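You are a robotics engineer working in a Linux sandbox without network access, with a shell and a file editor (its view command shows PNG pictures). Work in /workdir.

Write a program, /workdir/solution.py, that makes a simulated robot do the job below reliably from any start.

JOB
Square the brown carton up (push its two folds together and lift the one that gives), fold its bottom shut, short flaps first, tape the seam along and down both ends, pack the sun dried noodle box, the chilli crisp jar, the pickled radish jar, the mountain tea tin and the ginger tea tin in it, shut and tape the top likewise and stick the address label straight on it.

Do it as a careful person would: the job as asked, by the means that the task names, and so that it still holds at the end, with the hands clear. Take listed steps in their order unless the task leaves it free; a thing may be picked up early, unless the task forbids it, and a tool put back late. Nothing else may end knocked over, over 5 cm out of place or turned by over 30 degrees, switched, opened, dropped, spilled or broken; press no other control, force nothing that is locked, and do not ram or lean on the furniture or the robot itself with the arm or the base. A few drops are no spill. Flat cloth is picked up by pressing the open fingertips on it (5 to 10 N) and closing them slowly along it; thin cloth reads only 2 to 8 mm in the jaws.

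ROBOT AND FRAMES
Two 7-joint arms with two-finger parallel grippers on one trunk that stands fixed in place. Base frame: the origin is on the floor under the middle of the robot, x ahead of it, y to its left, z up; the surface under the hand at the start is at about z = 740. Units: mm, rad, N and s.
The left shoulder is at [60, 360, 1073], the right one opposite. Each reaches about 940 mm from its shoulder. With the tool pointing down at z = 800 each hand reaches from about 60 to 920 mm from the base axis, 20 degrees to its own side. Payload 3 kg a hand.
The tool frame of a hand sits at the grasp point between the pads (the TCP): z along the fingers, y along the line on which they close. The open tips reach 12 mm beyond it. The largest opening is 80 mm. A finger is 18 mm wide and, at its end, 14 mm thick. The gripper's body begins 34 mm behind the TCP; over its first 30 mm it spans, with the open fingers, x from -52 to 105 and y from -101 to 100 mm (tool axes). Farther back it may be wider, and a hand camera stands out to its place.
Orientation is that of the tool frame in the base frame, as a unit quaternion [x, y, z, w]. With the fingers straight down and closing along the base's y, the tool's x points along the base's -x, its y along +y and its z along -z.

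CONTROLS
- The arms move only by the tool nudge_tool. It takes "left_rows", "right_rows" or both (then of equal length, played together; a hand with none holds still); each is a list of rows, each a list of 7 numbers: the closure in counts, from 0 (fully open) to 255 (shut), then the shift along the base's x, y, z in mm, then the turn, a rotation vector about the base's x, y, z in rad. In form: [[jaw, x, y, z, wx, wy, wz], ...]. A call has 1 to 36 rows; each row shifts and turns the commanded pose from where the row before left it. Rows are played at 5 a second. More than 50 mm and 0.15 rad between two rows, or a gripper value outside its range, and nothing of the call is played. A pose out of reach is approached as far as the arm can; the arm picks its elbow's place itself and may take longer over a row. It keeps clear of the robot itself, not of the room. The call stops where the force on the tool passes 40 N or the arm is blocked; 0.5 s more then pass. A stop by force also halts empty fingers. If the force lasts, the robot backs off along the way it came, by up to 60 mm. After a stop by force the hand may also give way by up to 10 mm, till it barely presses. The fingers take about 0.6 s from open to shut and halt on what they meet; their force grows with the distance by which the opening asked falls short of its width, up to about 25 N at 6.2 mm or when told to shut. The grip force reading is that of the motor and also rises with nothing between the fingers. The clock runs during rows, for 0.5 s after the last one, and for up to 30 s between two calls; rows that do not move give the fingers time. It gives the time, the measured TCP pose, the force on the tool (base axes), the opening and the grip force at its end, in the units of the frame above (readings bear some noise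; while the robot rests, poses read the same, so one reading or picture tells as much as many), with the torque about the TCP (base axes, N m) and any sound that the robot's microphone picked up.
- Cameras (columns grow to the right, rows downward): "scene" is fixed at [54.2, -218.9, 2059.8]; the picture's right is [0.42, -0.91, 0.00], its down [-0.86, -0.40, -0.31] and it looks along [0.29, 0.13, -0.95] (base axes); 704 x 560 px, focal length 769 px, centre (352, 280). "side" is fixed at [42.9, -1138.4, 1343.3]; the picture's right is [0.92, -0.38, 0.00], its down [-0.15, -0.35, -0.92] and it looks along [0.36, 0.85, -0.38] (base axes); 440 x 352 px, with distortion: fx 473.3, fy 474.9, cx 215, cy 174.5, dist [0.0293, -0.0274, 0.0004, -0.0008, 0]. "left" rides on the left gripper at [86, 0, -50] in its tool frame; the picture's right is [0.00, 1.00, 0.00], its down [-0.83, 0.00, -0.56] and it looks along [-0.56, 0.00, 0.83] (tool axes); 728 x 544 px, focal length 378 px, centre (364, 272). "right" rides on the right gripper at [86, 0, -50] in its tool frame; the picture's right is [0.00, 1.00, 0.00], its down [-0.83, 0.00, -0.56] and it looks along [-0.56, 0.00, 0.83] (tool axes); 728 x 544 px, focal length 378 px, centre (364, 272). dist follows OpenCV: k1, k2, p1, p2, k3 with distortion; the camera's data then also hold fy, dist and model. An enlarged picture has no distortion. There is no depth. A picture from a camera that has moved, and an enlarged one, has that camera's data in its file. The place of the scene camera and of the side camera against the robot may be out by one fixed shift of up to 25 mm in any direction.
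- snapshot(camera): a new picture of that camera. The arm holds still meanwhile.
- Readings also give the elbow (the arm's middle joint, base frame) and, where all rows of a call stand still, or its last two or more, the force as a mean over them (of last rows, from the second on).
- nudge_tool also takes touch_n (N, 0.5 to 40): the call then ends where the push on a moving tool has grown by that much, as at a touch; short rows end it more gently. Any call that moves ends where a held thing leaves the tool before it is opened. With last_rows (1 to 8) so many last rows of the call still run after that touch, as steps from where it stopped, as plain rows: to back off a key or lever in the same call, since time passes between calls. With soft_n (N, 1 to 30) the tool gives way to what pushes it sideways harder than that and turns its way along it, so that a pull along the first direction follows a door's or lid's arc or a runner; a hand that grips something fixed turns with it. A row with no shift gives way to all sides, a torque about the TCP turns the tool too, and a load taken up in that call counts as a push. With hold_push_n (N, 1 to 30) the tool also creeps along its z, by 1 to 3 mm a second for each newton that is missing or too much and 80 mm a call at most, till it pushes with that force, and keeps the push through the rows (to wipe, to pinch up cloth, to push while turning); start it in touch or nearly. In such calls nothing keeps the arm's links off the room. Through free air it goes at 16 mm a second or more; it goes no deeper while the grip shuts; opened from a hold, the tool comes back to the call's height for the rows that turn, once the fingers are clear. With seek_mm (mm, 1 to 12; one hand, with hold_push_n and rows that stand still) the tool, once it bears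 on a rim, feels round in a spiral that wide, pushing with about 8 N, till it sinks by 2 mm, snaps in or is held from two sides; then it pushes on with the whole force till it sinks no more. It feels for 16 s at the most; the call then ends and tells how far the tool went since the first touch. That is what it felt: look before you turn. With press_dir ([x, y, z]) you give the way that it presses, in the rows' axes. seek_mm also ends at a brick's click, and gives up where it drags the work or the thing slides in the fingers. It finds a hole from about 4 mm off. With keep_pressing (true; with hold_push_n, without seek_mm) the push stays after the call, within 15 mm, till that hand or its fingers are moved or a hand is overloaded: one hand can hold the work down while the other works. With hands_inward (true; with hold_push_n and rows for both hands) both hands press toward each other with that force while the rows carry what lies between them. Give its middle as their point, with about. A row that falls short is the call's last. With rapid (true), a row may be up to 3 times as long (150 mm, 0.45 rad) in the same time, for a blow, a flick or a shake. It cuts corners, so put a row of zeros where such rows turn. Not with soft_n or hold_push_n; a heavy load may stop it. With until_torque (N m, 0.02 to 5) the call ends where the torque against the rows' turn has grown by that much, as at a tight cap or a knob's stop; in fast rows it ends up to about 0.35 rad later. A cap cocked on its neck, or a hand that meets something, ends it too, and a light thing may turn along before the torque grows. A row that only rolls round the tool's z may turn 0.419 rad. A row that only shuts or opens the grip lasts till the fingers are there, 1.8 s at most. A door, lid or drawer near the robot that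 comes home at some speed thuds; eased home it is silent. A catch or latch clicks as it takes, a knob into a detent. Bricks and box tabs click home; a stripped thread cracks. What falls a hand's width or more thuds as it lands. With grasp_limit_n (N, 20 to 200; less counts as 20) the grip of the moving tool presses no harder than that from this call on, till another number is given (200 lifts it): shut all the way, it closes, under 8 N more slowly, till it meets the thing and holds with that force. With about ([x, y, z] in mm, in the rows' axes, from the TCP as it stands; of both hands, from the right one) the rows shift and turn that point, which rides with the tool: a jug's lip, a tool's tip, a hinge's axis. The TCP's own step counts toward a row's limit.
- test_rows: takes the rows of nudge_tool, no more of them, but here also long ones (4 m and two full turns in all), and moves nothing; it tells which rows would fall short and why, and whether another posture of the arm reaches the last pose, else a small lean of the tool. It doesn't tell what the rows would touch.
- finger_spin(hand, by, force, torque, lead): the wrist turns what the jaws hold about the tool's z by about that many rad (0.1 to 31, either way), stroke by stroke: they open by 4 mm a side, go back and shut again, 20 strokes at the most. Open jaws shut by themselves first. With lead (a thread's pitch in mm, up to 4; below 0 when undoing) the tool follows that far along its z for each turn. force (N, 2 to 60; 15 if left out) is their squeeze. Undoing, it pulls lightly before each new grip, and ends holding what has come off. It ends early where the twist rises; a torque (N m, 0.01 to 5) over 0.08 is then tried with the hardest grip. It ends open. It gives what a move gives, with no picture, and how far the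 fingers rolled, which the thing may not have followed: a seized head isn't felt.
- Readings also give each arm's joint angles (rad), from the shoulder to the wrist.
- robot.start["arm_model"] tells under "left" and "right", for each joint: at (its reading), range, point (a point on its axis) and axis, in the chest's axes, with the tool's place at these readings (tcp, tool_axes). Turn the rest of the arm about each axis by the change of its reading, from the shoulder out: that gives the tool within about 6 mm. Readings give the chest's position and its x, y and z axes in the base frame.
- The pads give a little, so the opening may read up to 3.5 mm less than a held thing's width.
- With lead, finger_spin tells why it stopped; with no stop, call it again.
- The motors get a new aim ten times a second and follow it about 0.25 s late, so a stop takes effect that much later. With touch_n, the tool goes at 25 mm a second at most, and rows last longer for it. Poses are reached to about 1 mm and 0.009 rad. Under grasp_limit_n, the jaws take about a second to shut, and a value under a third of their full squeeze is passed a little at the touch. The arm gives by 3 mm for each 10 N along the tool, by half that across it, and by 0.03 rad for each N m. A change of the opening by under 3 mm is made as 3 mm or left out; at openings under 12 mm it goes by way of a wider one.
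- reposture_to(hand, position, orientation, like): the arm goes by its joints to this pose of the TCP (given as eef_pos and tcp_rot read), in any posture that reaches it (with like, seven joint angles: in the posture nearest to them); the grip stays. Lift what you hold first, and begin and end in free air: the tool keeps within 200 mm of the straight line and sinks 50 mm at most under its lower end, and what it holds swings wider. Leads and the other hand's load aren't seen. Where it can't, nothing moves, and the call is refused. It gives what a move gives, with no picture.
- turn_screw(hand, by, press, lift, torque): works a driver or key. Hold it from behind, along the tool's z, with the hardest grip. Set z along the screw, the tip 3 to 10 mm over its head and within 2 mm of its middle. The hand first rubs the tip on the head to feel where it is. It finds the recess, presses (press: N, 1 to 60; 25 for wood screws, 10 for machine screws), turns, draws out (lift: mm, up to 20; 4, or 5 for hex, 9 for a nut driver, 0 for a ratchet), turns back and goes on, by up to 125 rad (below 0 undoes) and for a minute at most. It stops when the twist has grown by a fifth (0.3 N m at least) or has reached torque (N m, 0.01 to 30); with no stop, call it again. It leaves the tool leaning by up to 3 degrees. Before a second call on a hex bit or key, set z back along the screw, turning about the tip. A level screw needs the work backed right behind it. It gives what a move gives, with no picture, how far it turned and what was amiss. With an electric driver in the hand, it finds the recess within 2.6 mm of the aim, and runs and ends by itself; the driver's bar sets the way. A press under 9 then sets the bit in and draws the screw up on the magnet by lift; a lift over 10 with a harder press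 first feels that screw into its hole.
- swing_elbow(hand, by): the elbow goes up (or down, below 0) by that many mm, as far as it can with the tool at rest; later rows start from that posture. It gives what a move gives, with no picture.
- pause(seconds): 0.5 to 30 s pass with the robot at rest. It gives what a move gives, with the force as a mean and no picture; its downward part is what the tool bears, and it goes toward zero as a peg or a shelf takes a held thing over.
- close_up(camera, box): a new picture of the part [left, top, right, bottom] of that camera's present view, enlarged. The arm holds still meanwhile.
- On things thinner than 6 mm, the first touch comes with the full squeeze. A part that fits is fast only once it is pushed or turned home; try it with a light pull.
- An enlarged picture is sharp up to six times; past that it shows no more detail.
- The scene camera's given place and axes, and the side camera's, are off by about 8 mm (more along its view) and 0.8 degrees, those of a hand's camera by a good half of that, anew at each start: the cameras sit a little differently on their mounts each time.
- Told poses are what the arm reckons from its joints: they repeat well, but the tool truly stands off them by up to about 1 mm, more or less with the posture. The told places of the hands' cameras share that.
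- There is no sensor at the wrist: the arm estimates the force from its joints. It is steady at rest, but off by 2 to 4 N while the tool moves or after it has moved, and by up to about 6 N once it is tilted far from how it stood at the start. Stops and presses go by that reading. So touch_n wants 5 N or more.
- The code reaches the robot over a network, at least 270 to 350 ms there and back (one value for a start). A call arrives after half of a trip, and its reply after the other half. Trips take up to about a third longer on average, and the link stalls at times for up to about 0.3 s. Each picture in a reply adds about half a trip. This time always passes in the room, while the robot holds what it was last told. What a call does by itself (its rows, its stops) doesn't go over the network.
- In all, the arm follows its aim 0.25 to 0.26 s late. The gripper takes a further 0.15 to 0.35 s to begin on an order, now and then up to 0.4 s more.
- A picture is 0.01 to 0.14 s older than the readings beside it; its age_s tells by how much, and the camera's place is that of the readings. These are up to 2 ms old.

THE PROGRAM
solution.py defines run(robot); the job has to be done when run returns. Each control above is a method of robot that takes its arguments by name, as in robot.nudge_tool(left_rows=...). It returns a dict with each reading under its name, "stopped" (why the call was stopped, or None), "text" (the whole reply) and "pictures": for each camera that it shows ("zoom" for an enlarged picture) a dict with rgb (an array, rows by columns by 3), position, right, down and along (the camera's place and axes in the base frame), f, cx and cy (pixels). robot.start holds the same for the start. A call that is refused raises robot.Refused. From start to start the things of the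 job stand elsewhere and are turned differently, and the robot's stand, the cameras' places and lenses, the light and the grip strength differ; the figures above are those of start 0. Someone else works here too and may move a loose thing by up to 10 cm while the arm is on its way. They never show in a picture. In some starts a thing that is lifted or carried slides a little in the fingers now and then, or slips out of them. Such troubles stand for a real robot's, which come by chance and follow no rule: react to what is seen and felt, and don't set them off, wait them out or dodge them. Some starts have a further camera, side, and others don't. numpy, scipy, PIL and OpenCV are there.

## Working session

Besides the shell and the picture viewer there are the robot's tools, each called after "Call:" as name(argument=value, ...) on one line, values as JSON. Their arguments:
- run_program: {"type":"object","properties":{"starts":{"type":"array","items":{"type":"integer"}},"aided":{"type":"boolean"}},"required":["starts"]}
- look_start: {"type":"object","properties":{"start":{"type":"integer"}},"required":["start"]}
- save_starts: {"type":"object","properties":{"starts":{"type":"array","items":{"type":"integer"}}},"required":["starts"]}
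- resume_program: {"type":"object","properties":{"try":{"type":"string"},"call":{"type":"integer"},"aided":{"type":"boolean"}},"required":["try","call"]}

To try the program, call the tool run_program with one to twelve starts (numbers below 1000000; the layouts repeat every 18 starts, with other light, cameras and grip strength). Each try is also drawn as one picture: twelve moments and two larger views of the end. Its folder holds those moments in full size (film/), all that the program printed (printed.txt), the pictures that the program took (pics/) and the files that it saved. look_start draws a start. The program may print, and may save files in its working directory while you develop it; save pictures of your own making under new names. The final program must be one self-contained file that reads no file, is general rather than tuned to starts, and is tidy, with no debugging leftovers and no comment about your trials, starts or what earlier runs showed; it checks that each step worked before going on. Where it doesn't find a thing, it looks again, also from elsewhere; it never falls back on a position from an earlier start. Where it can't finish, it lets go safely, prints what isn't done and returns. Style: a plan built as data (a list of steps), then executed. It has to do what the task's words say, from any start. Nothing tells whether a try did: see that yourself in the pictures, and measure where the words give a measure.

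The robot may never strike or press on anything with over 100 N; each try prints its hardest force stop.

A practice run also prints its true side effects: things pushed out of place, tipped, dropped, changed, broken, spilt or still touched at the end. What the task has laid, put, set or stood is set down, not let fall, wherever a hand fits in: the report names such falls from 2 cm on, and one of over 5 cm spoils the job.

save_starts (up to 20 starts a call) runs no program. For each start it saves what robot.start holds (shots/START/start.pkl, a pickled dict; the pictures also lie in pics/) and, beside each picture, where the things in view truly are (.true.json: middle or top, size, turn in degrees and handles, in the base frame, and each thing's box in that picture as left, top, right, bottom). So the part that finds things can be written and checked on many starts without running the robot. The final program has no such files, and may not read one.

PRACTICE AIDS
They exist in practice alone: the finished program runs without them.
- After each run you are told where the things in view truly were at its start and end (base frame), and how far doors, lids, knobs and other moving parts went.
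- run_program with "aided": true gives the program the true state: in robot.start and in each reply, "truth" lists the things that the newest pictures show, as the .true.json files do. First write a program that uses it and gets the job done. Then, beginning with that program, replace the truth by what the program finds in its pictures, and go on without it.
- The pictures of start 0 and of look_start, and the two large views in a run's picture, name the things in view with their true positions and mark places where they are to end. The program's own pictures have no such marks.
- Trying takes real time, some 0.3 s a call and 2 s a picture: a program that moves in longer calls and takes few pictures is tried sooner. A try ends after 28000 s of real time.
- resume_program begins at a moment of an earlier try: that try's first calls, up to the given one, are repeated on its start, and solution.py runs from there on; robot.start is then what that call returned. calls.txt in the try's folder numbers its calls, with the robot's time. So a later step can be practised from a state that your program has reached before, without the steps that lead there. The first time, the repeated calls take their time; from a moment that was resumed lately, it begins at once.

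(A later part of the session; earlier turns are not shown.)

View /workdir/pics/m.png

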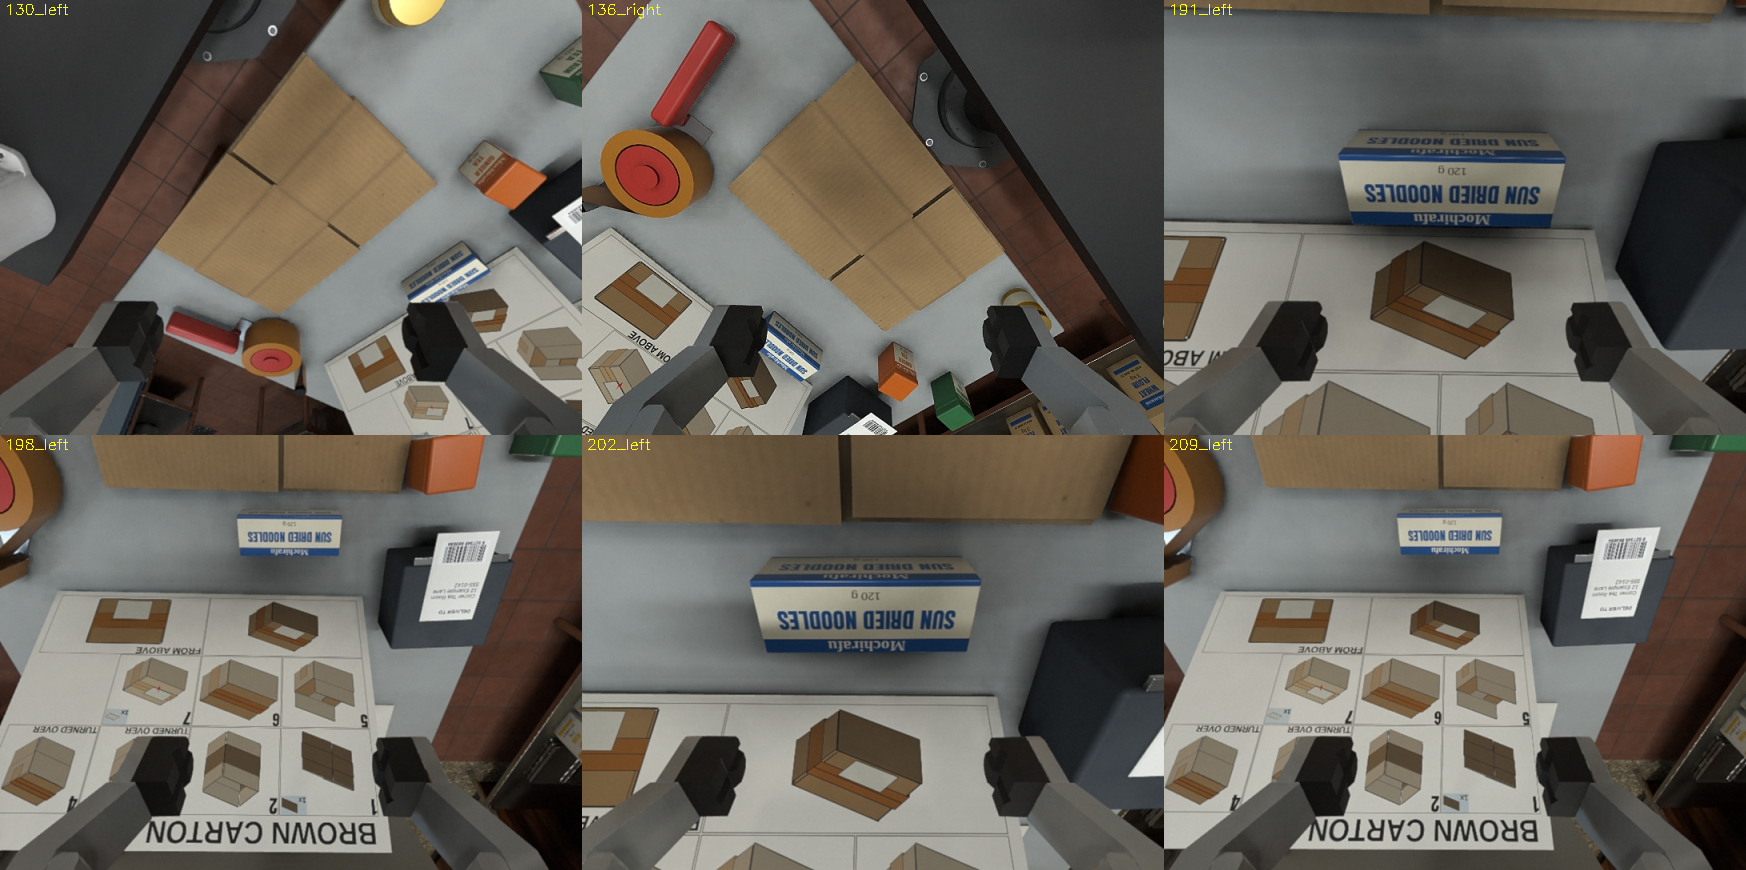

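```bash
cd /workdir; wc -l src/* dev/*.py; cat src/a_core.py src/b_arm.py
```

```text
   135 src/a_core.py
    93 src/b_arm.py
   245 src/c_rig.py
   279 src/d_eye.py
   276 src/e_carton.py
   202 src/g_job.py
   320 src/h_steps.py
   103 src/z_dev.py
    93 dev/base.py
    58 dev/bk.py
    38 dev/col.py
    35 dev/collect.py
    45 dev/dry.py
    32 dev/fold.py
    18 dev/geo.py
     7 dev/gun.py
    28 dev/k2.py
    34 dev/kin.py
    35 dev/lay.py
    26 dev/layouts.py
    12 dev/mk.py
    14 dev/mont.py
    51 dev/off.py
    37 dev/pl.py
    38 dev/scan_fold.py
    41 dev/scan_tape.py
    31 dev/sq.py
    22 dev/test_survey.py
    33 dev/tip.py
    13 dev/top.py
  2394 total
"""Sets up a flat carton, packs it, tapes it and labels it with two arms. Units: mm, N, degrees."""
import math
from itertools import takewhile
from typing import NamedTuple

import cv2
import numpy as np
from scipy.spatial.transform import Rotation

X, Y, Z = np.eye(3)
HANDS = ('left', 'right')
OTHER = {'left': 'right', 'right': 'left'}
SIDE = {'left': 1, 'right': -1}
TABLE = 740.0
HIGH = 1090.0                       # height at which the hands travel


class Trouble(Exception):
    """A step did not work."""


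class OutOfReach(Trouble):
    """The arms have no way to do something, and did not try."""


# ---------------------------------------------------------------- geometry

def vec(*values):
    return np.array(values, float)


def unit(v):
    return np.asarray(v, float) / np.linalg.norm(v)


def cos_sin(angle):
    return math.cos(math.radians(angle)), math.sin(math.radians(angle))


def shift(x=0.0, y=0.0, z=0.0):
    T = np.eye(4)
    T[:3, 3] = x, y, z
    return T


def turn(axis, angle):
    T = np.eye(4)
    T[:3, :3] = Rotation.from_rotvec(unit(axis) * math.radians(angle)).as_matrix()
    return T


def stand(x, y, yaw, z=TABLE):
    return shift(x, y, z) @ turn(Z, yaw)


def axes(z, x):
    """The orientation whose z axis is z and whose x axis is nearest to x."""
    z = unit(z)
    x = unit(x - z * np.dot(x, z))
    T = np.eye(4)
    T[:3, :3] = np.column_stack([x, np.cross(z, x), z])
    return T


def touch(place, orientation, part=(0, 0, 0)):
    """The tool pose that brings the tool's point `part` to `place`."""
    return shift(*place) @ orientation @ shift(*-vec(*part))


def apply(T, points):
    return np.asarray(points, float) @ T[..., :3, :3].swapaxes(-1, -2) + (T[:3, 3] if T.ndim == 2 else T[..., None, :3, 3])


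def yaw_of(T):
    return math.degrees(math.atan2(T[1, 0], T[0, 0]))


def wrap(angle, period=360):
    return (angle + period / 2) % period - period / 2


def raised(T, height=HIGH):
    return shift(z=max(0, height - T[2, 3])) @ T


def difference(a, b):
    return b[:3, 3] - a[:3, 3], Rotation.from_matrix(b[:3, :3] @ a[:3, :3].T).as_rotvec()


def blend(a, b, share):
    move, spin = difference(a, b)
    T = shift(*(a[:3, 3] + move * share))
    T[:3, :3] = Rotation.from_rotvec(spin * share).as_matrix() @ a[:3, :3]
    return T


def row_count(a, b, step, spin_step):
    move, spin = difference(a, b)
    return max(1, math.ceil(max(np.linalg.norm(move) / step, np.linalg.norm(spin) / spin_step) - 1e-6))


def filled(ways, step, spin_step):
    """Equally long lists of poses for each hand, with poses between them so that no step is longer than given."""
    out = {hand: [way[0]] for hand, way in ways.items()}
    for goals in list(zip(*ways.values()))[1:]:
        starts = [way[-1] for way in out.values()]
        n = max(row_count(a, b, step, spin_step) for a, b in zip(starts, goals))
        for way, a, b in zip(out.values(), starts, goals):
            way += [blend(a, b, k / n) for k in range(1, n + 1)]
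    return out


DOWN = axes(-Z, -X)                 # fingers down, closing along y, camera toward the robot


def box_distance(box, centres, radii=0):
    """Distances from spheres to a box, given as (pose, half sizes), or a drum, given as (pose, (radius, half height))."""
    local = apply(np.linalg.inv(box[0]), centres)
    if len(box[1]) == 2:
        local = np.stack([np.hypot(local[..., 0], local[..., 1]), local[..., 2]], -1)
    outside = np.abs(local) - box[1]
    return np.linalg.norm(np.maximum(outside, 0), axis=-1) + np.minimum(outside.max(-1), 0) - radii


def cloud(box):
    """Spheres (rows of centre and radius) that stand in for a box or a drum."""
    pose, half = box
    if len(half) == 2:
        return np.array([[*apply(pose, (0, 0, z)), half[0]] for z in (-half[1] / 2, half[1] / 2)])
    grid = np.stack(np.meshgrid(*[np.linspace(-h, h, int(h / 12) + 2) for h in half]), -1).reshape(-1, 3)
    return np.c_[apply(pose, grid), np.zeros(len(grid))]


def gap(boxes, spheres):
    return min([box_distance(box, spheres[:, :3], spheres[:, 3]).min() for box in boxes], default=np.inf)


# ---------------------------------------------------------------- the arms' kinematics and outline

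def beads(a, b, radius, count):
    return [np.r_[vec(*a) + (vec(*b) - vec(*a)) * t, radius] for t in np.linspace(0, 1, count)]


HAND_BODY = np.array(beads((0, -80, -54), (0, 80, -54), 21, 9) + beads((0, -76, -78), (0, 76, -78), 25, 7)
                     + beads((-38, 0, -55), (-38, 0, -68), 17, 2) + beads((96, 0, -57), (104, 0, -61), 20, 2)
                     + beads((0, 0, -219), (0, 0, -137), 45, 3) + [[58, 0, -125, 28]])
LINK_BEADS = 21                     # the first spheres of an outline belong to the links, the rest to the hand


def fingers(opening):
    return [bead for side in (-1, 1) for bead in beads((0, side * (opening / 2 + 6), 4), (0, side * (opening / 2 + 12), -26), 9, 3)]


class Arm:
    """Works on whole batches of joint vectors."""

    def __init__(self, model, chest):
        self.zero, self.limits = np.array(model['at']), np.array(model['range'])
        self.axis = np.array([unit(a) for a in model['axis']])
        self.shoulder = np.add(model['point'][0], chest)
        self.link = np.diff(np.vstack([model['point'], model['tcp']]), axis=0)
        self.tool = Rotation.from_matrix(np.array(model['tool_axes']).T).as_matrix()
        self.cross = np.array([np.cross(np.eye(3), a) for a in self.axis])
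        self.cross2 = self.cross @ self.cross

    def forward(self, q):
        """Gives the tool's place and orientation and each joint's place and axis."""
        angle = (q - self.zero)[..., None, None]
        joint = np.eye(3) + np.sin(angle) * self.cross + (1 - np.cos(angle)) * self.cross2
        R, places, directions = np.eye(3), [np.broadcast_to(self.shoulder, q.shape[:-1] + (3,))], []
        for i in range(7):
            R = R @ joint[..., i, :, :]
            directions.append(R @ self.axis[i])
            places.append(places[-1] + R @ self.link[i])
        return places[-1], R @ self.tool, np.stack(places[:-1], -2), np.stack(directions, -2)

    def solve(self, q, pose, rounds):
        middle, half = self.limits.mean(1), np.ptp(self.limits, axis=1) / 2
        for k in range(rounds + 1):
            p, R, places, directions = self.forward(q)
            error = np.concatenate([(pose[..., :3, 3] - p) / 300,
                                    Rotation.from_matrix(pose[..., :3, :3] @ R.swapaxes(1, 2)).as_rotvec()], -1)
            if k == rounds:
                return q, 300 * np.linalg.norm(error, axis=1)
            J = np.concatenate([np.cross(directions, p[:, None] - places) / 300, directions], -1)
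            W = np.clip(1.02 - ((q - middle) / half) ** 6, 0.02, 1)[..., None] * J
            dq = (W @ np.linalg.solve(J.swapaxes(1, 2) @ W + 1e-4 * np.eye(6), error[..., None]))[..., 0]
            q = np.clip(q + dq * np.minimum(1, 0.4 / (np.abs(dq).max(1, keepdims=True) + 1e-9)), *self.limits.T)

    def follow(self, q, poses):
        """Joint paths along the poses from each of q, and how far (rad) they stay from limits and singular postures."""
        path, margin = [], np.inf
        for k in range(poses.shape[-3]):
            before = q
            q, error = self.solve(q, poses[..., k, :, :], 3 if k else 25)
            free = np.minimum(q - self.limits[:, 0], self.limits[:, 1] - q).min(-1)
            free = np.minimum(free, np.minimum(np.abs(q[:, 5]) + 0.1, q[:, 3] - 0.5))
            if k:
                free = np.minimum(free, 0.9 - np.abs(q - before).max(-1))
            margin = np.minimum(margin, free - np.maximum(error - 0.5, 0) / 10)
            path.append(q)
        return np.stack(path, 1), margin

    def outline(self, q, load):
        """Spheres (centres, radii) round the links, the hand and what it holds."""
        p, R, places, directions = self.forward(q)
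        elbow, wrist, a4, a5, a6 = places[..., 3, :], places[..., 4, :], *np.moveaxis(directions[..., 3:6, :], -2, 0)
        fore = a5 * np.sign((a5 * (wrist - elbow)).sum(-1, keepdims=True))
        links = [(places[..., 0, :], places[..., 2, :], 62, 5), (elbow - 45 * a4, elbow + 45 * a4, 60, 3),
                 (wrist - 354 * fore, wrist - 234 * fore, 57, 3),
                 (wrist - 194 * fore + 45 * a6, wrist - 64 * fore + 82 * a6, 40, 4),
                 (wrist - 5 * a6, wrist + 82 * a6, 48, 3), (wrist, p - 207 * R[..., 2], 46, 3)]
        hand = np.vstack([HAND_BODY, *load])
        centres = np.stack([a + (b - a) * t for a, b, _, n in links for t in np.linspace(0, 1, n)], -2)
        centres = np.concatenate([centres, p[..., None, :] + hand[:, :3] @ R.swapaxes(-1, -2)], -2)
        return centres, np.r_[[r for _, _, r, n in links for _ in range(n)], hand[:, 3]]

    def seeds(self, count):
        low, high = vec(-1, -0.5, -0.8, 1.2, -2.4, 0.6, -3.0), vec(1, 0.8, 0.8, 2.6, 2.4, 2.2, 1.6)
        return np.random.default_rng(0).uniform(low, high, (count, 7))


def arm_room(a, b):
    """A score for the room between two outlines. The hands may come nearer to each other than the links."""
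    gaps = np.linalg.norm(a[0][..., :, None, :] - b[0][..., None, :, :], axis=-1) - a[1][:, None] - b[1]
    hands = gaps[..., LINK_BEADS:, LINK_BEADS:].min((-1, -2))
    links = np.minimum(gaps[..., :LINK_BEADS, :].min((-1, -2)), gaps[..., :LINK_BEADS].min((-1, -2)))
    return np.minimum(hands / 40, links / 150)
```

```bash
cd /workdir; cat src/c_rig.py
```

```text
# ---------------------------------------------------------------- moving

class Move(NamedTuple):
    ways: dict                      # for one or both hands, equally long lists of poses or of (pose, opening)
    step: float = 45                # the longest row
    width: tuple = None             # the openings between which the jaws must then hold something
    sound: str = None               # what must be heard during it
    touch: float = None             # the force at which it ends early
    push: float = None              # the force with which the fingers bear down during it
    wait: float = 0                 # seconds to hold still afterwards
    joints: dict = {}               # the postures in which hands begin, if they have to travel here first


def go(hand, *points, **options):
    return Move({hand: points}, **options)


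def both(place, *values, **options):
    """A move of both hands through place(hand, value) for each value."""
    return Move({hand: [place(hand, value) for value in values] for hand in HANDS}, **options)


def pose_of(point):
    return point[0] if isinstance(point, tuple) else point


def strokes(moves):
    """Equally long lists of the poses through which the moves lead each hand."""
    now = {hand: pose_of(way[0]) for move in moves[::-1] for hand, way in move.ways.items()}
    ways = {hand: [] for move in moves for hand in move.ways}
    for move in moves:
        count = len(next(iter(move.ways.values())))
        for k in range(count - 1, -1, -3)[::-1]:
            now.update({hand: pose_of(way[k]) for hand, way in move.ways.items()})
            for hand in ways:
                ways[hand].append(now[hand])
    return {hand: [pose_of(next(m.ways[hand][0] for m in moves if hand in m.ways))] + way for hand, way in ways.items()}


def sweep(moves, loads={}):
    """Spheres that fill the room through which the moves lead the hands and what they hold."""
    tracks, bodies = {}, {}
    for move in moves:
        for hand, way in move.ways.items():
            for point in way:
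                if isinstance(point, tuple) or hand not in bodies:
                    bodies[hand] = np.vstack([HAND_BODY, fingers(point[1] if isinstance(point, tuple) else 0),
                                              *loads.get(hand, ())])
                tracks.setdefault(hand, []).append(np.c_[apply(pose_of(point), bodies[hand][:, :3]), bodies[hand][:, 3]])
    return np.vstack([np.linspace(a, b, int(np.abs(b - a).max() / 15) + 2)[1:].reshape(-1, 4)
                      for track in tracks.values() for a, b in zip(track[:1] + track, track)])


PARKED = {hand: shift(330, 480 * SIDE[hand], HIGH + 30) @ DOWN for hand in HANDS}
PARKED_JOINTS = vec(0, -0.9, 0, 2.7, 0, 1.4, 0)
WORK = ('table', 'flat', 'carton')


class Rig:
    """The robot, with the poses and openings that its hands were last told."""

    def __init__(self, robot):
        self.robot, self.now = robot, robot.start
        self.arms = {h: Arm(robot.start['arm_model'][h], robot.start['chest position']) for h in HANDS}
        self.aim = {h: self.pose(h) for h in HANDS}
        self.jaws = {h: 80 for h in HANDS}
        self.loads = {}                             # spheres round what a hand holds
        self.busy = None                            # the hand that must stay where it is
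        self.things = {'table': [(shift(z=TABLE - 500), (3000, 3000, 510))],       # boxes that the arms avoid
                       'trunk': [(shift(-360), (200, 150, 3000))]
                       + [(shift(50, 360 * SIDE[h], 640), (85, 85, 300)) for h in HANDS]}

    def pose(self, hand):
        T = shift(*self.now[hand + '_eef_pos'])
        T[:3, :3] = Rotation.from_quat(self.now[hand + '_tcp_rot']).as_matrix()
        return T

    def joints(self, hand):
        return np.array(self.now[hand + '_joint angles'])

    def force(self, hand):
        return np.array(self.now[hand + '_force'])

    def width(self, hand):
        return self.now[hand + '_grip_width']

    def outline(self, hand, joints=None):
        return self.arms[hand].outline(self.joints(hand) if joints is None else joints, self.loads.get(hand, ()))

    def boxes(self, without=()):
        return [box for name, boxes in self.things.items() if name not in without for box in boxes]

    def nudge(self, move):
        """Plays one move. False if it ended at a touch."""
        rows, aim = {h: [] for h in move.ways}, dict(self.aim)
        for points in zip(*move.ways.values()):
            goals = {}
            for hand, point in zip(rows, points):
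                goals[hand], self.jaws[hand] = point if isinstance(point, tuple) else (point, self.jaws[hand])
                if move.push:
                    goals[hand] = shift(z=aim[hand][2, 3] - goals[hand][2, 3]) @ goals[hand]
            n = max(row_count(aim[h], goals[h], move.step, 0.14) for h in rows)
            for hand in rows:
                closure = round(255 * (1 - self.jaws[hand] / 80))
                rows[hand] += [[closure] + (np.concatenate(difference(aim[hand], goals[hand])) / n).tolist()] * n
            aim.update(goals)
        options = {name: force for name, force in (('touch_n', move.touch), ('hold_push_n', move.push)) if force}
        heard, stop = '', None
        for first in range(0, max(map(len, rows.values())), 36):
            self.now = self.robot.nudge_tool(**{h + '_rows': rows[h][first:first + 36] for h in rows}, **options)
            heard += ''.join(line for line in self.now['text'].splitlines() if line.startswith('heard'))
            stop = self.now['stopped'] or next((why for why in ('out of reach', 'other arm') if why in self.now['text']), None)
            if stop:
                break
        self.aim = {h: self.pose(h) for h in HANDS} if stop or move.push else aim
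        if stop and not (move.touch and 'as much as was asked' in stop):
            raise Trouble(stop)
        if move.width and not all(move.width[0] < self.width(h) < move.width[1] for h in rows):
            raise Trouble('the jaws do not hold what they should')
        if move.sound and move.sound not in heard:
            raise Trouble('no %s was heard' % move.sound)
        if move.wait:
            self.now = self.robot.pause(seconds=move.wait)
        return not stop

    def rise(self, hand):
        if self.aim[hand][2, 3] < HIGH - 60:
            self.nudge(go(hand, raised(self.aim[hand])))

    def route(self, hand, goal, other):
        """A way through free air to these joint angles, past the other arm's outline: (score, joint angles on it)."""
        arm, here = self.arms[hand], self.joints(hand)
        for spread, count in ((0, 1), (0.35, 60), (0.7, 200)):
            via = (here + goal) / 2 + np.random.default_rng(0).normal(0, spread, (count, 7))
            via = np.clip(via, *(arm.limits + [0.15, -0.15]).T)
            paths = np.concatenate([np.linspace(here, via, 9, axis=1)[:, 1:], np.linspace(via, goal, 9, axis=1)[:, 1:]], 1)
            room = np.minimum(self.room(hand, paths[:, :-1], True), arm_room(self.outline(hand, paths[:, :-1]), other).min(1))
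            score = np.minimum(room, 0.6) - 0.02 * np.abs(np.diff(paths, axis=1)).sum((1, 2)) + 0.02 * np.abs(goal - here).sum()
            if score.max() > 0.45:
                break
        return score.max(), paths[np.argmax(score)]

    def travel(self, hand, pose, goal):
        """Goes to the pose, which the joint angles `goal` reach, in hops that keep the arm on a clear route."""
        score, path = self.route(hand, goal, self.outline(OTHER[hand]))
        if score < 0:
            raise OutOfReach('no clear way for the %s arm' % hand)
        for k, joints in enumerate(path):
            last = k == len(path) - 1
            corner = k == 7 and not np.allclose(2 * joints, path[6] + path[8])
            if last or corner or np.abs(path[k + 1] - self.joints(hand)).max() > 0.9:
                place, R = (pose[:3, 3], pose[:3, :3]) if last else self.arms[hand].forward(joints)[:2]
                try:
                    self.now = self.robot.reposture_to(hand=hand, position=place.tolist(), like=joints.tolist(),
                                                       orientation=Rotation.from_matrix(R).as_quat().tolist())
                except self.robot.Refused as refusal:
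                    if last:
                        raise OutOfReach(str(refusal))
                self.aim[hand] = self.pose(hand)
                if self.now['stopped']:
                    raise Trouble(self.now['stopped'])

    def park(self, hand):
        self.rise(hand)
        if np.linalg.norm(difference(self.aim[hand], PARKED[hand])[0]) > 10:
            self.travel(hand, PARKED[hand], self.arms[hand].solve(PARKED_JOINTS[None], PARKED[hand], 20)[0][0])

    def room(self, hand, paths, carried=False):
        """A score for the room that joint paths leave between the things and the links, or the whole arm."""
        centres, radii = self.outline(hand, paths)
        count = None if carried else LINK_BEADS
        gaps = np.min([box_distance(box, centres[..., :count, :], radii[:count]).min(1) for box in self.boxes()], axis=0)
        return (gaps / np.where(np.arange(gaps.shape[1]) < LINK_BEADS, 100, 60)).min(1)

    def postures(self, hand, stroke):
        """The best few distinct joint paths along the stroke, and their scores: over 0 is feasible, 0.6 is easy."""
        arm = self.arms[hand]
        paths, margin = arm.follow(np.vstack([self.joints(hand), arm.seeds(39 * (hand != self.busy))]), np.array(stroke))
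        twist = 0.03 * np.abs(paths[..., [0, 2]]).max(1).sum(1) + 0.015 * np.abs(paths[..., 4]).max(1)
        good = np.argsort(-margin)[:max(1, (margin > 0).sum())]
        paths, score = paths[good], np.minimum(margin[good], 0.6)
        score = np.minimum(score, self.room(hand, paths)) + 0.05 - twist[good]
        keep = []
        for i in np.argsort(-score):
            if len(keep) < 6 and all(np.abs(paths[i, 0] - paths[k, 0]).max() > 0.3 for k in keep):
                keep.append(i)
        return paths[keep], score[keep]

    def rate(self, moves, touching=WORK, floor=-np.inf):
        """The score of the moves and the joint angles to begin them with. Gives up on scores under `floor`."""
        clear, options = (gap(self.boxes(touching), sweep(moves, self.loads)) - 2) / 40, {}
        if clear <= floor:
            return clear, None
        for hand, stroke in filled(strokes(moves), 70, 0.3).items():
            paths, scores = options[hand] = self.postures(hand, stroke)
            if scores[0] <= floor:
                return scores[0], None
        if len(options) == 1:
            if OTHER[hand] == self.busy:
                scores = np.minimum(scores, arm_room(self.outline(hand, paths), self.outline(self.busy)).min(1))
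            return min(clear, scores.max()), {hand: paths[np.argmax(scores), 0]}
        first = list(takewhile(lambda move: list(move.ways) == list(moves[0].ways)[:1], moves))
        alone = len(*filled(strokes(first), 70, 0.3).values()) - 1 if first else 0
        (left, left_scores), (right, right_scores) = options['left'], options['right']
        room = arm_room(self.outline('left', left[:, None, alone::2]), self.outline('right', right[None, :, alone::2]))
        room, scores = room.min(-1), np.minimum.outer(left_scores, right_scores)
        score = np.minimum(scores, room)
        i, k = np.unravel_index(np.argmax(score + 0.05 * (room + np.add.outer(left_scores, right_scores))), score.shape)
        return min(clear, score[i, k]), {'left': left[i, 0], 'right': right[k, 0]}

    def choose(self, variants, touching=WORK, floor=-np.inf, enough=0.35):
        """Of several lists of moves, the best one: (score, index, joint angles)."""
        best = floor, None, None
        for index, moves in enumerate(variants):
            score, joints = self.rate(moves, touching, best[0])
            if score > best[0]:
                best = score, index, joints
            if best[0] >= enough:
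                break
        return best

    def prepare(self, variants, touching=WORK):
        """The best variant's index and moves. The first move of each hand tells the posture to travel into."""
        _, index, joints = self.choose(variants, touching, 0)
        if index is None:
            raise OutOfReach('the arms cannot reach their work')
        joints.pop(self.busy, None)
        return index, [move._replace(joints={h: joints.pop(h) for h in move.ways if h in joints}) for move in variants[index]]

    def play(self, moves):
        waiting = {hand for move in moves for hand in move.joints}
        for move in moves:
            for hand, joints in move.joints.items():
                other = OTHER[hand]
                self.rise(hand)
                if other != self.busy and (other in waiting or all(other not in m.ways for m in moves)):
                    self.park(other)
                self.travel(hand, pose_of(move.ways[hand][0]), joints)
                waiting.remove(hand)
            self.nudge(move)

    def perform(self, variants, touching=WORK):
        self.play(self.prepare(variants, touching)[1])
```

```bash
cd /workdir; cat src/e_carton.py
```

```text
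# ---------------------------------------------------------------- moves on the carton. Its frame has the origin in
# the middle of the walls, x across the seam and away from the robot, y along the seam, z toward the flaps at hand

BOTTOM_UP, UPRIGHT = TABLE + 119, TABLE + 50        # height of that origin
LID = 52                                            # outer face of the shut flaps
ACROSS = axes(-Z, Y)                                # fingers down, closing across the seam
CARD = (1.5, 8)                                     # what the jaws read on a flap


def placed(frame, moves):
    """The moves, given in the frame's axes, in those of the base."""
    def place(point):
        return (frame @ point[0], point[1]) if isinstance(point, tuple) else frame @ point
    return [move._replace(ways={h: [place(p) for p in way] for h, way in move.ways.items()}) for move in moves]


def from_above(moves):
    """The moves, with each hand coming down from the travelling height and going up to it again."""
    ways, out = strokes(moves), []
    for move in moves:
        fresh = {h: [raised(ways[h][0])] for h in move.ways if all(h not in m.ways for m in out)}
        out += [Move(fresh), move] if fresh else [move]
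    return out + [go(hand, raised(way[-1])) for hand, way in ways.items()]


def clear_of_table(carton, foot, head, gap):
    """The carton's pose, moved up or down till its lowest edge is `gap` over the table."""
    lowest = min(apply(carton, (x, 0, z))[2] for x in (-74, 74) for z in (-foot, head))
    return shift(z=TABLE + gap - lowest) @ carton


def square_up(flat):
    """The hands push the flat's two folds together and lift the right one; then the right hand hooks over it and
    bends the walls well past upright, so that they spring back square. Angles are those of the short walls."""
    def left_fold(angle):
        return flat @ shift(0, 170 - 100 * (cos_sin(30)[0] - cos_sin(np.clip(angle, 30, 90))[0]))

    def right_fold(angle, inward, down):
        c, s = cos_sin(angle)
        return vec(0, -200 - 140 * c - 4 * s + inward, 4 + 140 * s - down)

    def stop(angle, press):
        (c, s), tilt = cos_sin(angle), np.interp(angle, (15, 55), (0, 12))
        pose = touch((0, 0, np.interp(angle, (30, 60), (2, 5)) + 16 * cos_sin(tilt)[1]), turn(X, -tilt) @ ACROSS, (-8, 0, 12))
        knuckles = apply(pose, [(-52, 0, -42), (-52, 0, -80)]) - 4 * Z
        return left_fold(angle) @ shift(0, max(4 * s, *(4 - knuckles @ (0, s, c)) / s) - press) @ pose

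    def prise(hand, stage):
        angle, press = stage[:2]
        pose = stop(angle, press) if hand == 'left' else left_fold(angle) @ touch(
            right_fold(angle, press, np.interp(angle, (2, 60), (7, 10))), ACROSS, (8, 0, 12))
        return shift(z=sum(stage[2:])) @ pose, 0

    def hook(angle, inward=2, down=1, base=None):
        return left_fold(base or angle) @ touch(right_fold(angle, inward, down - 4), turn(X, 15) @ DOWN, (0, -30, -4))

    def opening(hand, angle):
        return stop(angle, 2) if hand == 'left' else hook(angle, 2, np.interp(angle, (88, 102), (1, 5)))

    return from_above([
        both(prise, (2, -7, 80)), both(prise, (2, -7), step=15), both(prise, (2, 9.5), step=1.5),
        both(prise, *[(a, np.interp(a, (6, 14, 25), (9.5, 4.5, 2.5))) for a in range(3, 37)]),
        go('right', prise('right', (36, -4)), prise('right', (28, -14)), prise('right', (28, -14, 70)), step=10),
        go('right', (shift(z=60) @ hook(30, -14, -10), 64), hook(30, -14, -10), hook(30, -14), step=20),
        both(opening, *range(30, 103, 3), step=10),
        go('left', stop(102, -15), step=5), go('left', shift(z=150) @ stop(102, -30)),
        go('right', *[hook(a, 0, 5) for a in range(104, 125, 2)], step=10),
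        go('right', *[hook(a, 0, 4) for a in np.arange(124.5, 138, 0.5)], touch=8, wait=6),
        go('right', *[hook(a, 0, np.interp(a, (75, 95, 125), (-10, 0, 3))) for a in range(125, 74, -5)], step=10),
        go('right', hook(75, -40, -70), step=20)])


def stand_up(lying, goal, hand, camera):
    """Takes the lying carton by its upper long flap and stands it at the goal with that flap up."""
    foot, pitch = goal[2, 3] - TABLE, 35

    def rolled(angle):
        return lying @ shift(-74, 0, -foot) @ turn(Y, angle) @ shift(74, 0, foot)

    def on_flap(carton, skew=0):
        return carton @ shift(72, 0, 100) @ turn(Y, skew) @ axes(-Z, camera * Y)

    start, end = on_flap(lying, pitch), on_flap(goal)
    lift = [(on_flap(rolled(a), pitch - a), 7 + 28 * math.tan(math.radians(pitch - a))) for a in range(0, pitch + 1, 5)]
    carry = [on_flap(clear_of_table(blend(rolled(pitch), goal, s), foot, 119, 14)) for s in np.linspace(0, 1, 9)]
    return from_above([go(hand, (shift(*lying[:3, 2] * 55) @ start, 80), step=30), go(hand, start, step=30),
                       go(hand, lift[0]), go(hand, *lift[1:], step=8), go(hand, (lift[-1][0], 0), width=CARD),
                       go(hand, *carry, step=20, width=CARD), go(hand, end, step=4), go(hand, (end, 40))])


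def squeezed(start, way, across, opening):
    """Both hands press the sides of their fingers on the ends of the carton at `start` and lead it along the way."""
    def at_end(hand, frame, room, lift=0):
        return shift(z=lift) @ frame @ shift(across, SIDE[hand] * (114 + room), 33) @ axes(-Z, SIDE[hand] * Y)

    return from_above([both(lambda hand, lift: (at_end(hand, start, 18, lift), opening), 90),
                       both(lambda hand, room: at_end(hand, start, room), 18, step=15),
                       both(lambda hand, room: at_end(hand, start, room), -3.5, step=4),
                       both(lambda hand, frame: at_end(hand, frame, -3.5), *way, step=8),
                       both(lambda hand, room: at_end(hand, way[-1], room), 45, step=8)])


def carry(carton, goal):
    return squeezed(carton, [shift(z=14) @ blend(carton, goal, s) for s in np.linspace(0, 1, 9)] + [goal], 0, 70)


def tip_over(carton, lying, roll=66):
    """The hands roll the bottom-up carton most of the way; then its edge drags on the table and it turns in the grip."""
    def leaning(angle):
        return lying @ turn(Y, 180) @ shift(74, 0, -48) @ turn(Y, angle - 90) @ shift(-74, 0, 48)

    def slipped(angle):
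        return leaning(angle) @ shift(-52, 0, 33) @ turn(Y, roll - angle) @ shift(52, 0, -33)

    ahead = shift(*lying[:3, 2] * 50) @ leaning(roll)
    way = [clear_of_table(blend(carton, ahead, s), 119, LID, 10) for s in np.linspace(0, 1, 13)]
    return squeezed(carton, way + [slipped(a) for a in np.linspace(roll, 90, 7)], -52, 0)


def fold_short_flap(carton, hand, side, peak=108):
    """The shut fingers take a short flap by its free edge and crease it past the flat."""
    def on_edge(angle, press):
        c, s = cos_sin(angle)
        return shift(-28, side * (102 - 71 * s + 4 * c), 56 + 71 * c + 4 * s - press) @ DOWN

    return from_above(placed(carton, [
        go(hand, (on_edge(0, -7), 0)), go(hand, on_edge(0, 3.5), step=3),
        go(hand, *[on_edge(a, 3.5) for a in np.linspace(0, peak, 19)[1:]], step=8, wait=8),
        go(hand, *[on_edge(a, 0) for a in np.linspace(peak, 45, 6)[1:]], on_edge(45, -70), step=20)]))


def bend_flaps(carton, first, last, far=None, splay=0, wait=0):
    """Both hands push the short flaps, or the long ones with the hand `far` on the far one, from one angle to
    another. Angles count outward from upright. The hands lean away from each other by `splay`."""
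    def on_flap(hand, stage):
        angle, lift = stage
        flap = turn(Z, 90 * SIDE[hand]) @ shift(102, 0, 44) if far is None else turn(Z, 180 * (hand != far)) @ shift(72, 0, 48)
        (c, s), lean = cos_sin(angle), max(0, 14 - 0.1 * angle)
        on_edge = push * (angle - lean) < 0
        place = (71 if on_edge else 60) * vec(s, 0, c) - 2 * push * vec(c, 0, -s) + lift * Z
        corner = 8 * push * np.sign(cos_sin(angle - lean)[0]), 0, 0 if on_edge else 12
        return carton @ flap @ touch(place, turn(Y, lean) @ turn(X, -splay * SIDE[far or hand]) @ axes(-Z, X), corner), 0

    push = np.sign(last - first)
    start, release = first - 12 * push, last - 30 * push
    return from_above([both(on_flap, (start, 60)), both(on_flap, (start, 0), step=20),
                       both(on_flap, *[(a, 0) for a in np.linspace(start, last, 25)[1:]], step=10, wait=wait),
                       both(on_flap, *[(a, 0) for a in np.linspace(last, release, 6)[1:]], (release, 110), step=15)])


def fold_long_flaps(carton, hand, pitch=0):
    """This hand rolls each long flap in by its end while the other holds down what is folded."""
    holder, end = OTHER[hand], SIDE[hand]

    def pinch(side, angle, out=0):
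        c, s = cos_sin(pitch)
        return (shift(70 * side, 0, 48) @ turn(Y, -angle * side) @ shift(2 * side, end * (91 + out), 54)
                @ axes(vec(0, -end * c, -s), Z))

    def roll(side):
        return [go(hand, (pinch(side, 0, 70), 50), step=30), go(hand, pinch(side, 0), step=20),
                go(hand, (pinch(side, 0), 0), width=CARD), go(hand, *[pinch(side, a) for a in np.linspace(5, 60, 12)])]

    def leave(side):
        return [go(hand, (pinch(side, 60), 12)), go(hand, pinch(side, 60, 70), step=15)]

    def on_far_flap(height):
        return touch((36, -60 * end, LID + height), turn(Y, 25) @ DOWN, (-8, 0, 12))

    def on_short_flaps(height):
        return shift(-38, 0, 56 + height) @ DOWN

    def on_both(height):
        return shift(0, -70 * end, 60 + height) @ axes(-Z, -end * Y)

    return from_above(placed(carton, [
        go(holder, (on_short_flaps(60), 80)), go(holder, on_short_flaps(0), step=10), *roll(1),
        go(holder, on_short_flaps(104)), go(holder, (on_far_flap(95), 0), on_far_flap(40)),
        go(holder, on_far_flap(21), step=8), *leave(1), go(holder, on_far_flap(-1), step=6), *roll(-1),
        go(holder, (on_far_flap(75), 50), step=30), go(holder, on_both(75), on_both(55), step=30),
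        go(holder, on_both(30), step=8), *leave(-1), go(holder, on_both(2), step=6), go(holder, on_both(75), step=15)]))


DROOP = 19                                          # the tape gun sags till its handle lies on the hand's camera
GUN_IN_HAND = turn(Y, DROOP)                        # gun axes: x toward the handle's tail, z toward the plate
GRASP = 75.0                                        # from the roll's middle to the jaws, along the handle
HANDLE = (17, 30)
ROLLER = vec(-103 - GRASP, -34.4, 0)
GUN_BODY = np.array(beads((121, 0, 0), (-2, 0, 0), 19, 6) + beads((-142, -15, -12), (-172, -28, -12), 19, 2)
                    + beads((-142, -15, 12), (-172, -28, 12), 19, 2)
                    + [[30 * math.cos(a) - GRASP, 30 * math.sin(a) + 27, 0, 34] for a in np.arange(6) * math.pi / 3])
GUN_BODY[:, :3] = apply(GUN_IN_HAND, GUN_BODY[:, :3])


def gun_pose(along, height, slope):
    """The roller's axis `along` the pull, which runs toward -y; the handle rises at `slope` over the pull."""
    c, s = cos_sin(slope)
    return touch((0, -along, height), axes(-X, vec(0, -c, s)), ROLLER) @ np.linalg.inv(GUN_IN_HAND)


def holder_pose(along, height, aside=0):
    """One open finger on each long flap; as `aside` goes to 1 the hand turns and leans toward the robot."""
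    return shift(0, -along, LID + height) @ turn(Z, 40 * aside) @ turn(X, -25 * aside) @ ACROSS @ shift(-8, 0, -12)


def gun_grasp(gun, lean, above=0):
    """`gun` has its origin under the roll's middle and its x toward the roller."""
    return gun @ shift(-GRASP, -27.3, 29 + above) @ DOWN @ turn(Y, -lean)


def take_gun(gun, lean):
    grasp = gun_grasp(gun, lean)
    return from_above([go('right', (gun_grasp(gun, lean, 150), 80)),
                       go('right', (gun_grasp(gun, lean, 70), 50)), go('right', grasp, step=15),
                       go('right', (grasp, 0), width=HANDLE), go('right', gun_grasp(gun, lean, 100), step=10, width=HANDLE)])


def put_gun(gun, lean):
    """The sagging roller end meets the table first; the gun then levels itself in the jaws as they go down."""
    grasp = gun_grasp(gun, lean, 0.5)
    return from_above([go('right', gun_grasp(gun, lean, 110), step=20), go('right', grasp, step=6),
                       go('right', (grasp, 50)), go('right', gun_grasp(gun, lean, 70), step=15)])


def hold_lid(carton):
    """The left hand presses both long flaps shut and leans out of the gun's way."""
    return placed(carton, [
        go('left', (holder_pose(62, 150), 64)), go('left', holder_pose(62, 55)), go('left', holder_pose(62, 5), step=8),
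        go('left', (holder_pose(62, 5), 50), *[holder_pose(62, 5 - 6 * s, s) for s in (0.25, 0.5, 0.75, 1)], step=8),
        go('left', holder_pose(62, -5, 1), step=8)])


def lay_tape(carton, first, last):
    """Up one end, along the seam and down the other end, with the handle at slopes from `first` to `last`."""
    def gun(*points, step=4, sound=None):
        return go('right', *[gun_pose(*point) for point in points], step=step, sound=sound)

    def holder(along, height, back=0):
        return shift(-back) @ holder_pose(along, height, 1)

    return placed(carton, [
        gun((-135, 100, 105), step=45), gun((-135, 40, first), (-124, 6, first), step=20),
        gun((-108, 6, first), (-104, 42, first), step=3, sound='rip'), gun((-121, 44, first), (-121, 68, 105), step=8),
        gun((-96, 68, 95), (-93, 60, 95), (-84, 60, 95)),
        go('left', holder(62, 30), step=10), go('left', holder(62, 35, 130), holder(-20, 50, 150), step=25),
        gun((0, 60, 85), (80, 60, 72), step=8, sound='rip'),
        go('left', holder(-65, 35, 100), holder(-65, 25), step=25), go('left', holder(-65, -5), step=6),
        gun((102, 60, 70), (124, 61, 65)), gun((124, 58, last), (122, 42, last), step=15),
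        gun((111, 42, last), (108, 6, last), step=3, sound='rip'), gun((112, 5, 40), (112, 5, 54), step=8, sound='snap'),
        gun((140, 5, 45), (160, 130, 65), step=20), go('left', holder(-65, 60), step=15)])


# ---------------------------------------------------------------- moves on the goods

def drag(hand, start, end, spread):
    """The fingertips bear down on a thing's top, at the pose `start`, and slide it over the table."""
    way = [blend(start, end, share) for share in np.linspace(0, 1, 5)]
    return from_above([go(hand, (shift(z=80) @ start, 80)), go(hand, (shift(z=2) @ start, spread), step=15),
                       go(hand, *[start] * 8, push=6), go(hand, *way, step=5, push=6), go(hand, shift(z=60) @ end, step=15)])


def pick(hand, grasp, width):
    return [go(hand, (shift(z=110) @ grasp, 80)), go(hand, (shift(z=50) @ grasp, width + 13), step=30),
            go(hand, grasp, step=10), go(hand, (grasp, 0), width=(width - 7, width + 4))]


def transfer(hand, grasp, width, out, height, release):
    """Picks up a thing of that width, draws it `out`, carries it with the TCP at that height and sets it down."""
    free = shift(*out, 3) @ grasp
    return from_above(pick(hand, grasp, width) + [
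        go(hand, free, step=4),
        go(hand, raised(free, height), raised(release, height), shift(z=14) @ release, step=20, width=(width - 7, width + 4)),
        go(hand, shift(z=-1) @ release, step=2, touch=7), go(hand, (release, width + 7)),
        go(hand, shift(z=60) @ release, step=15)])
```

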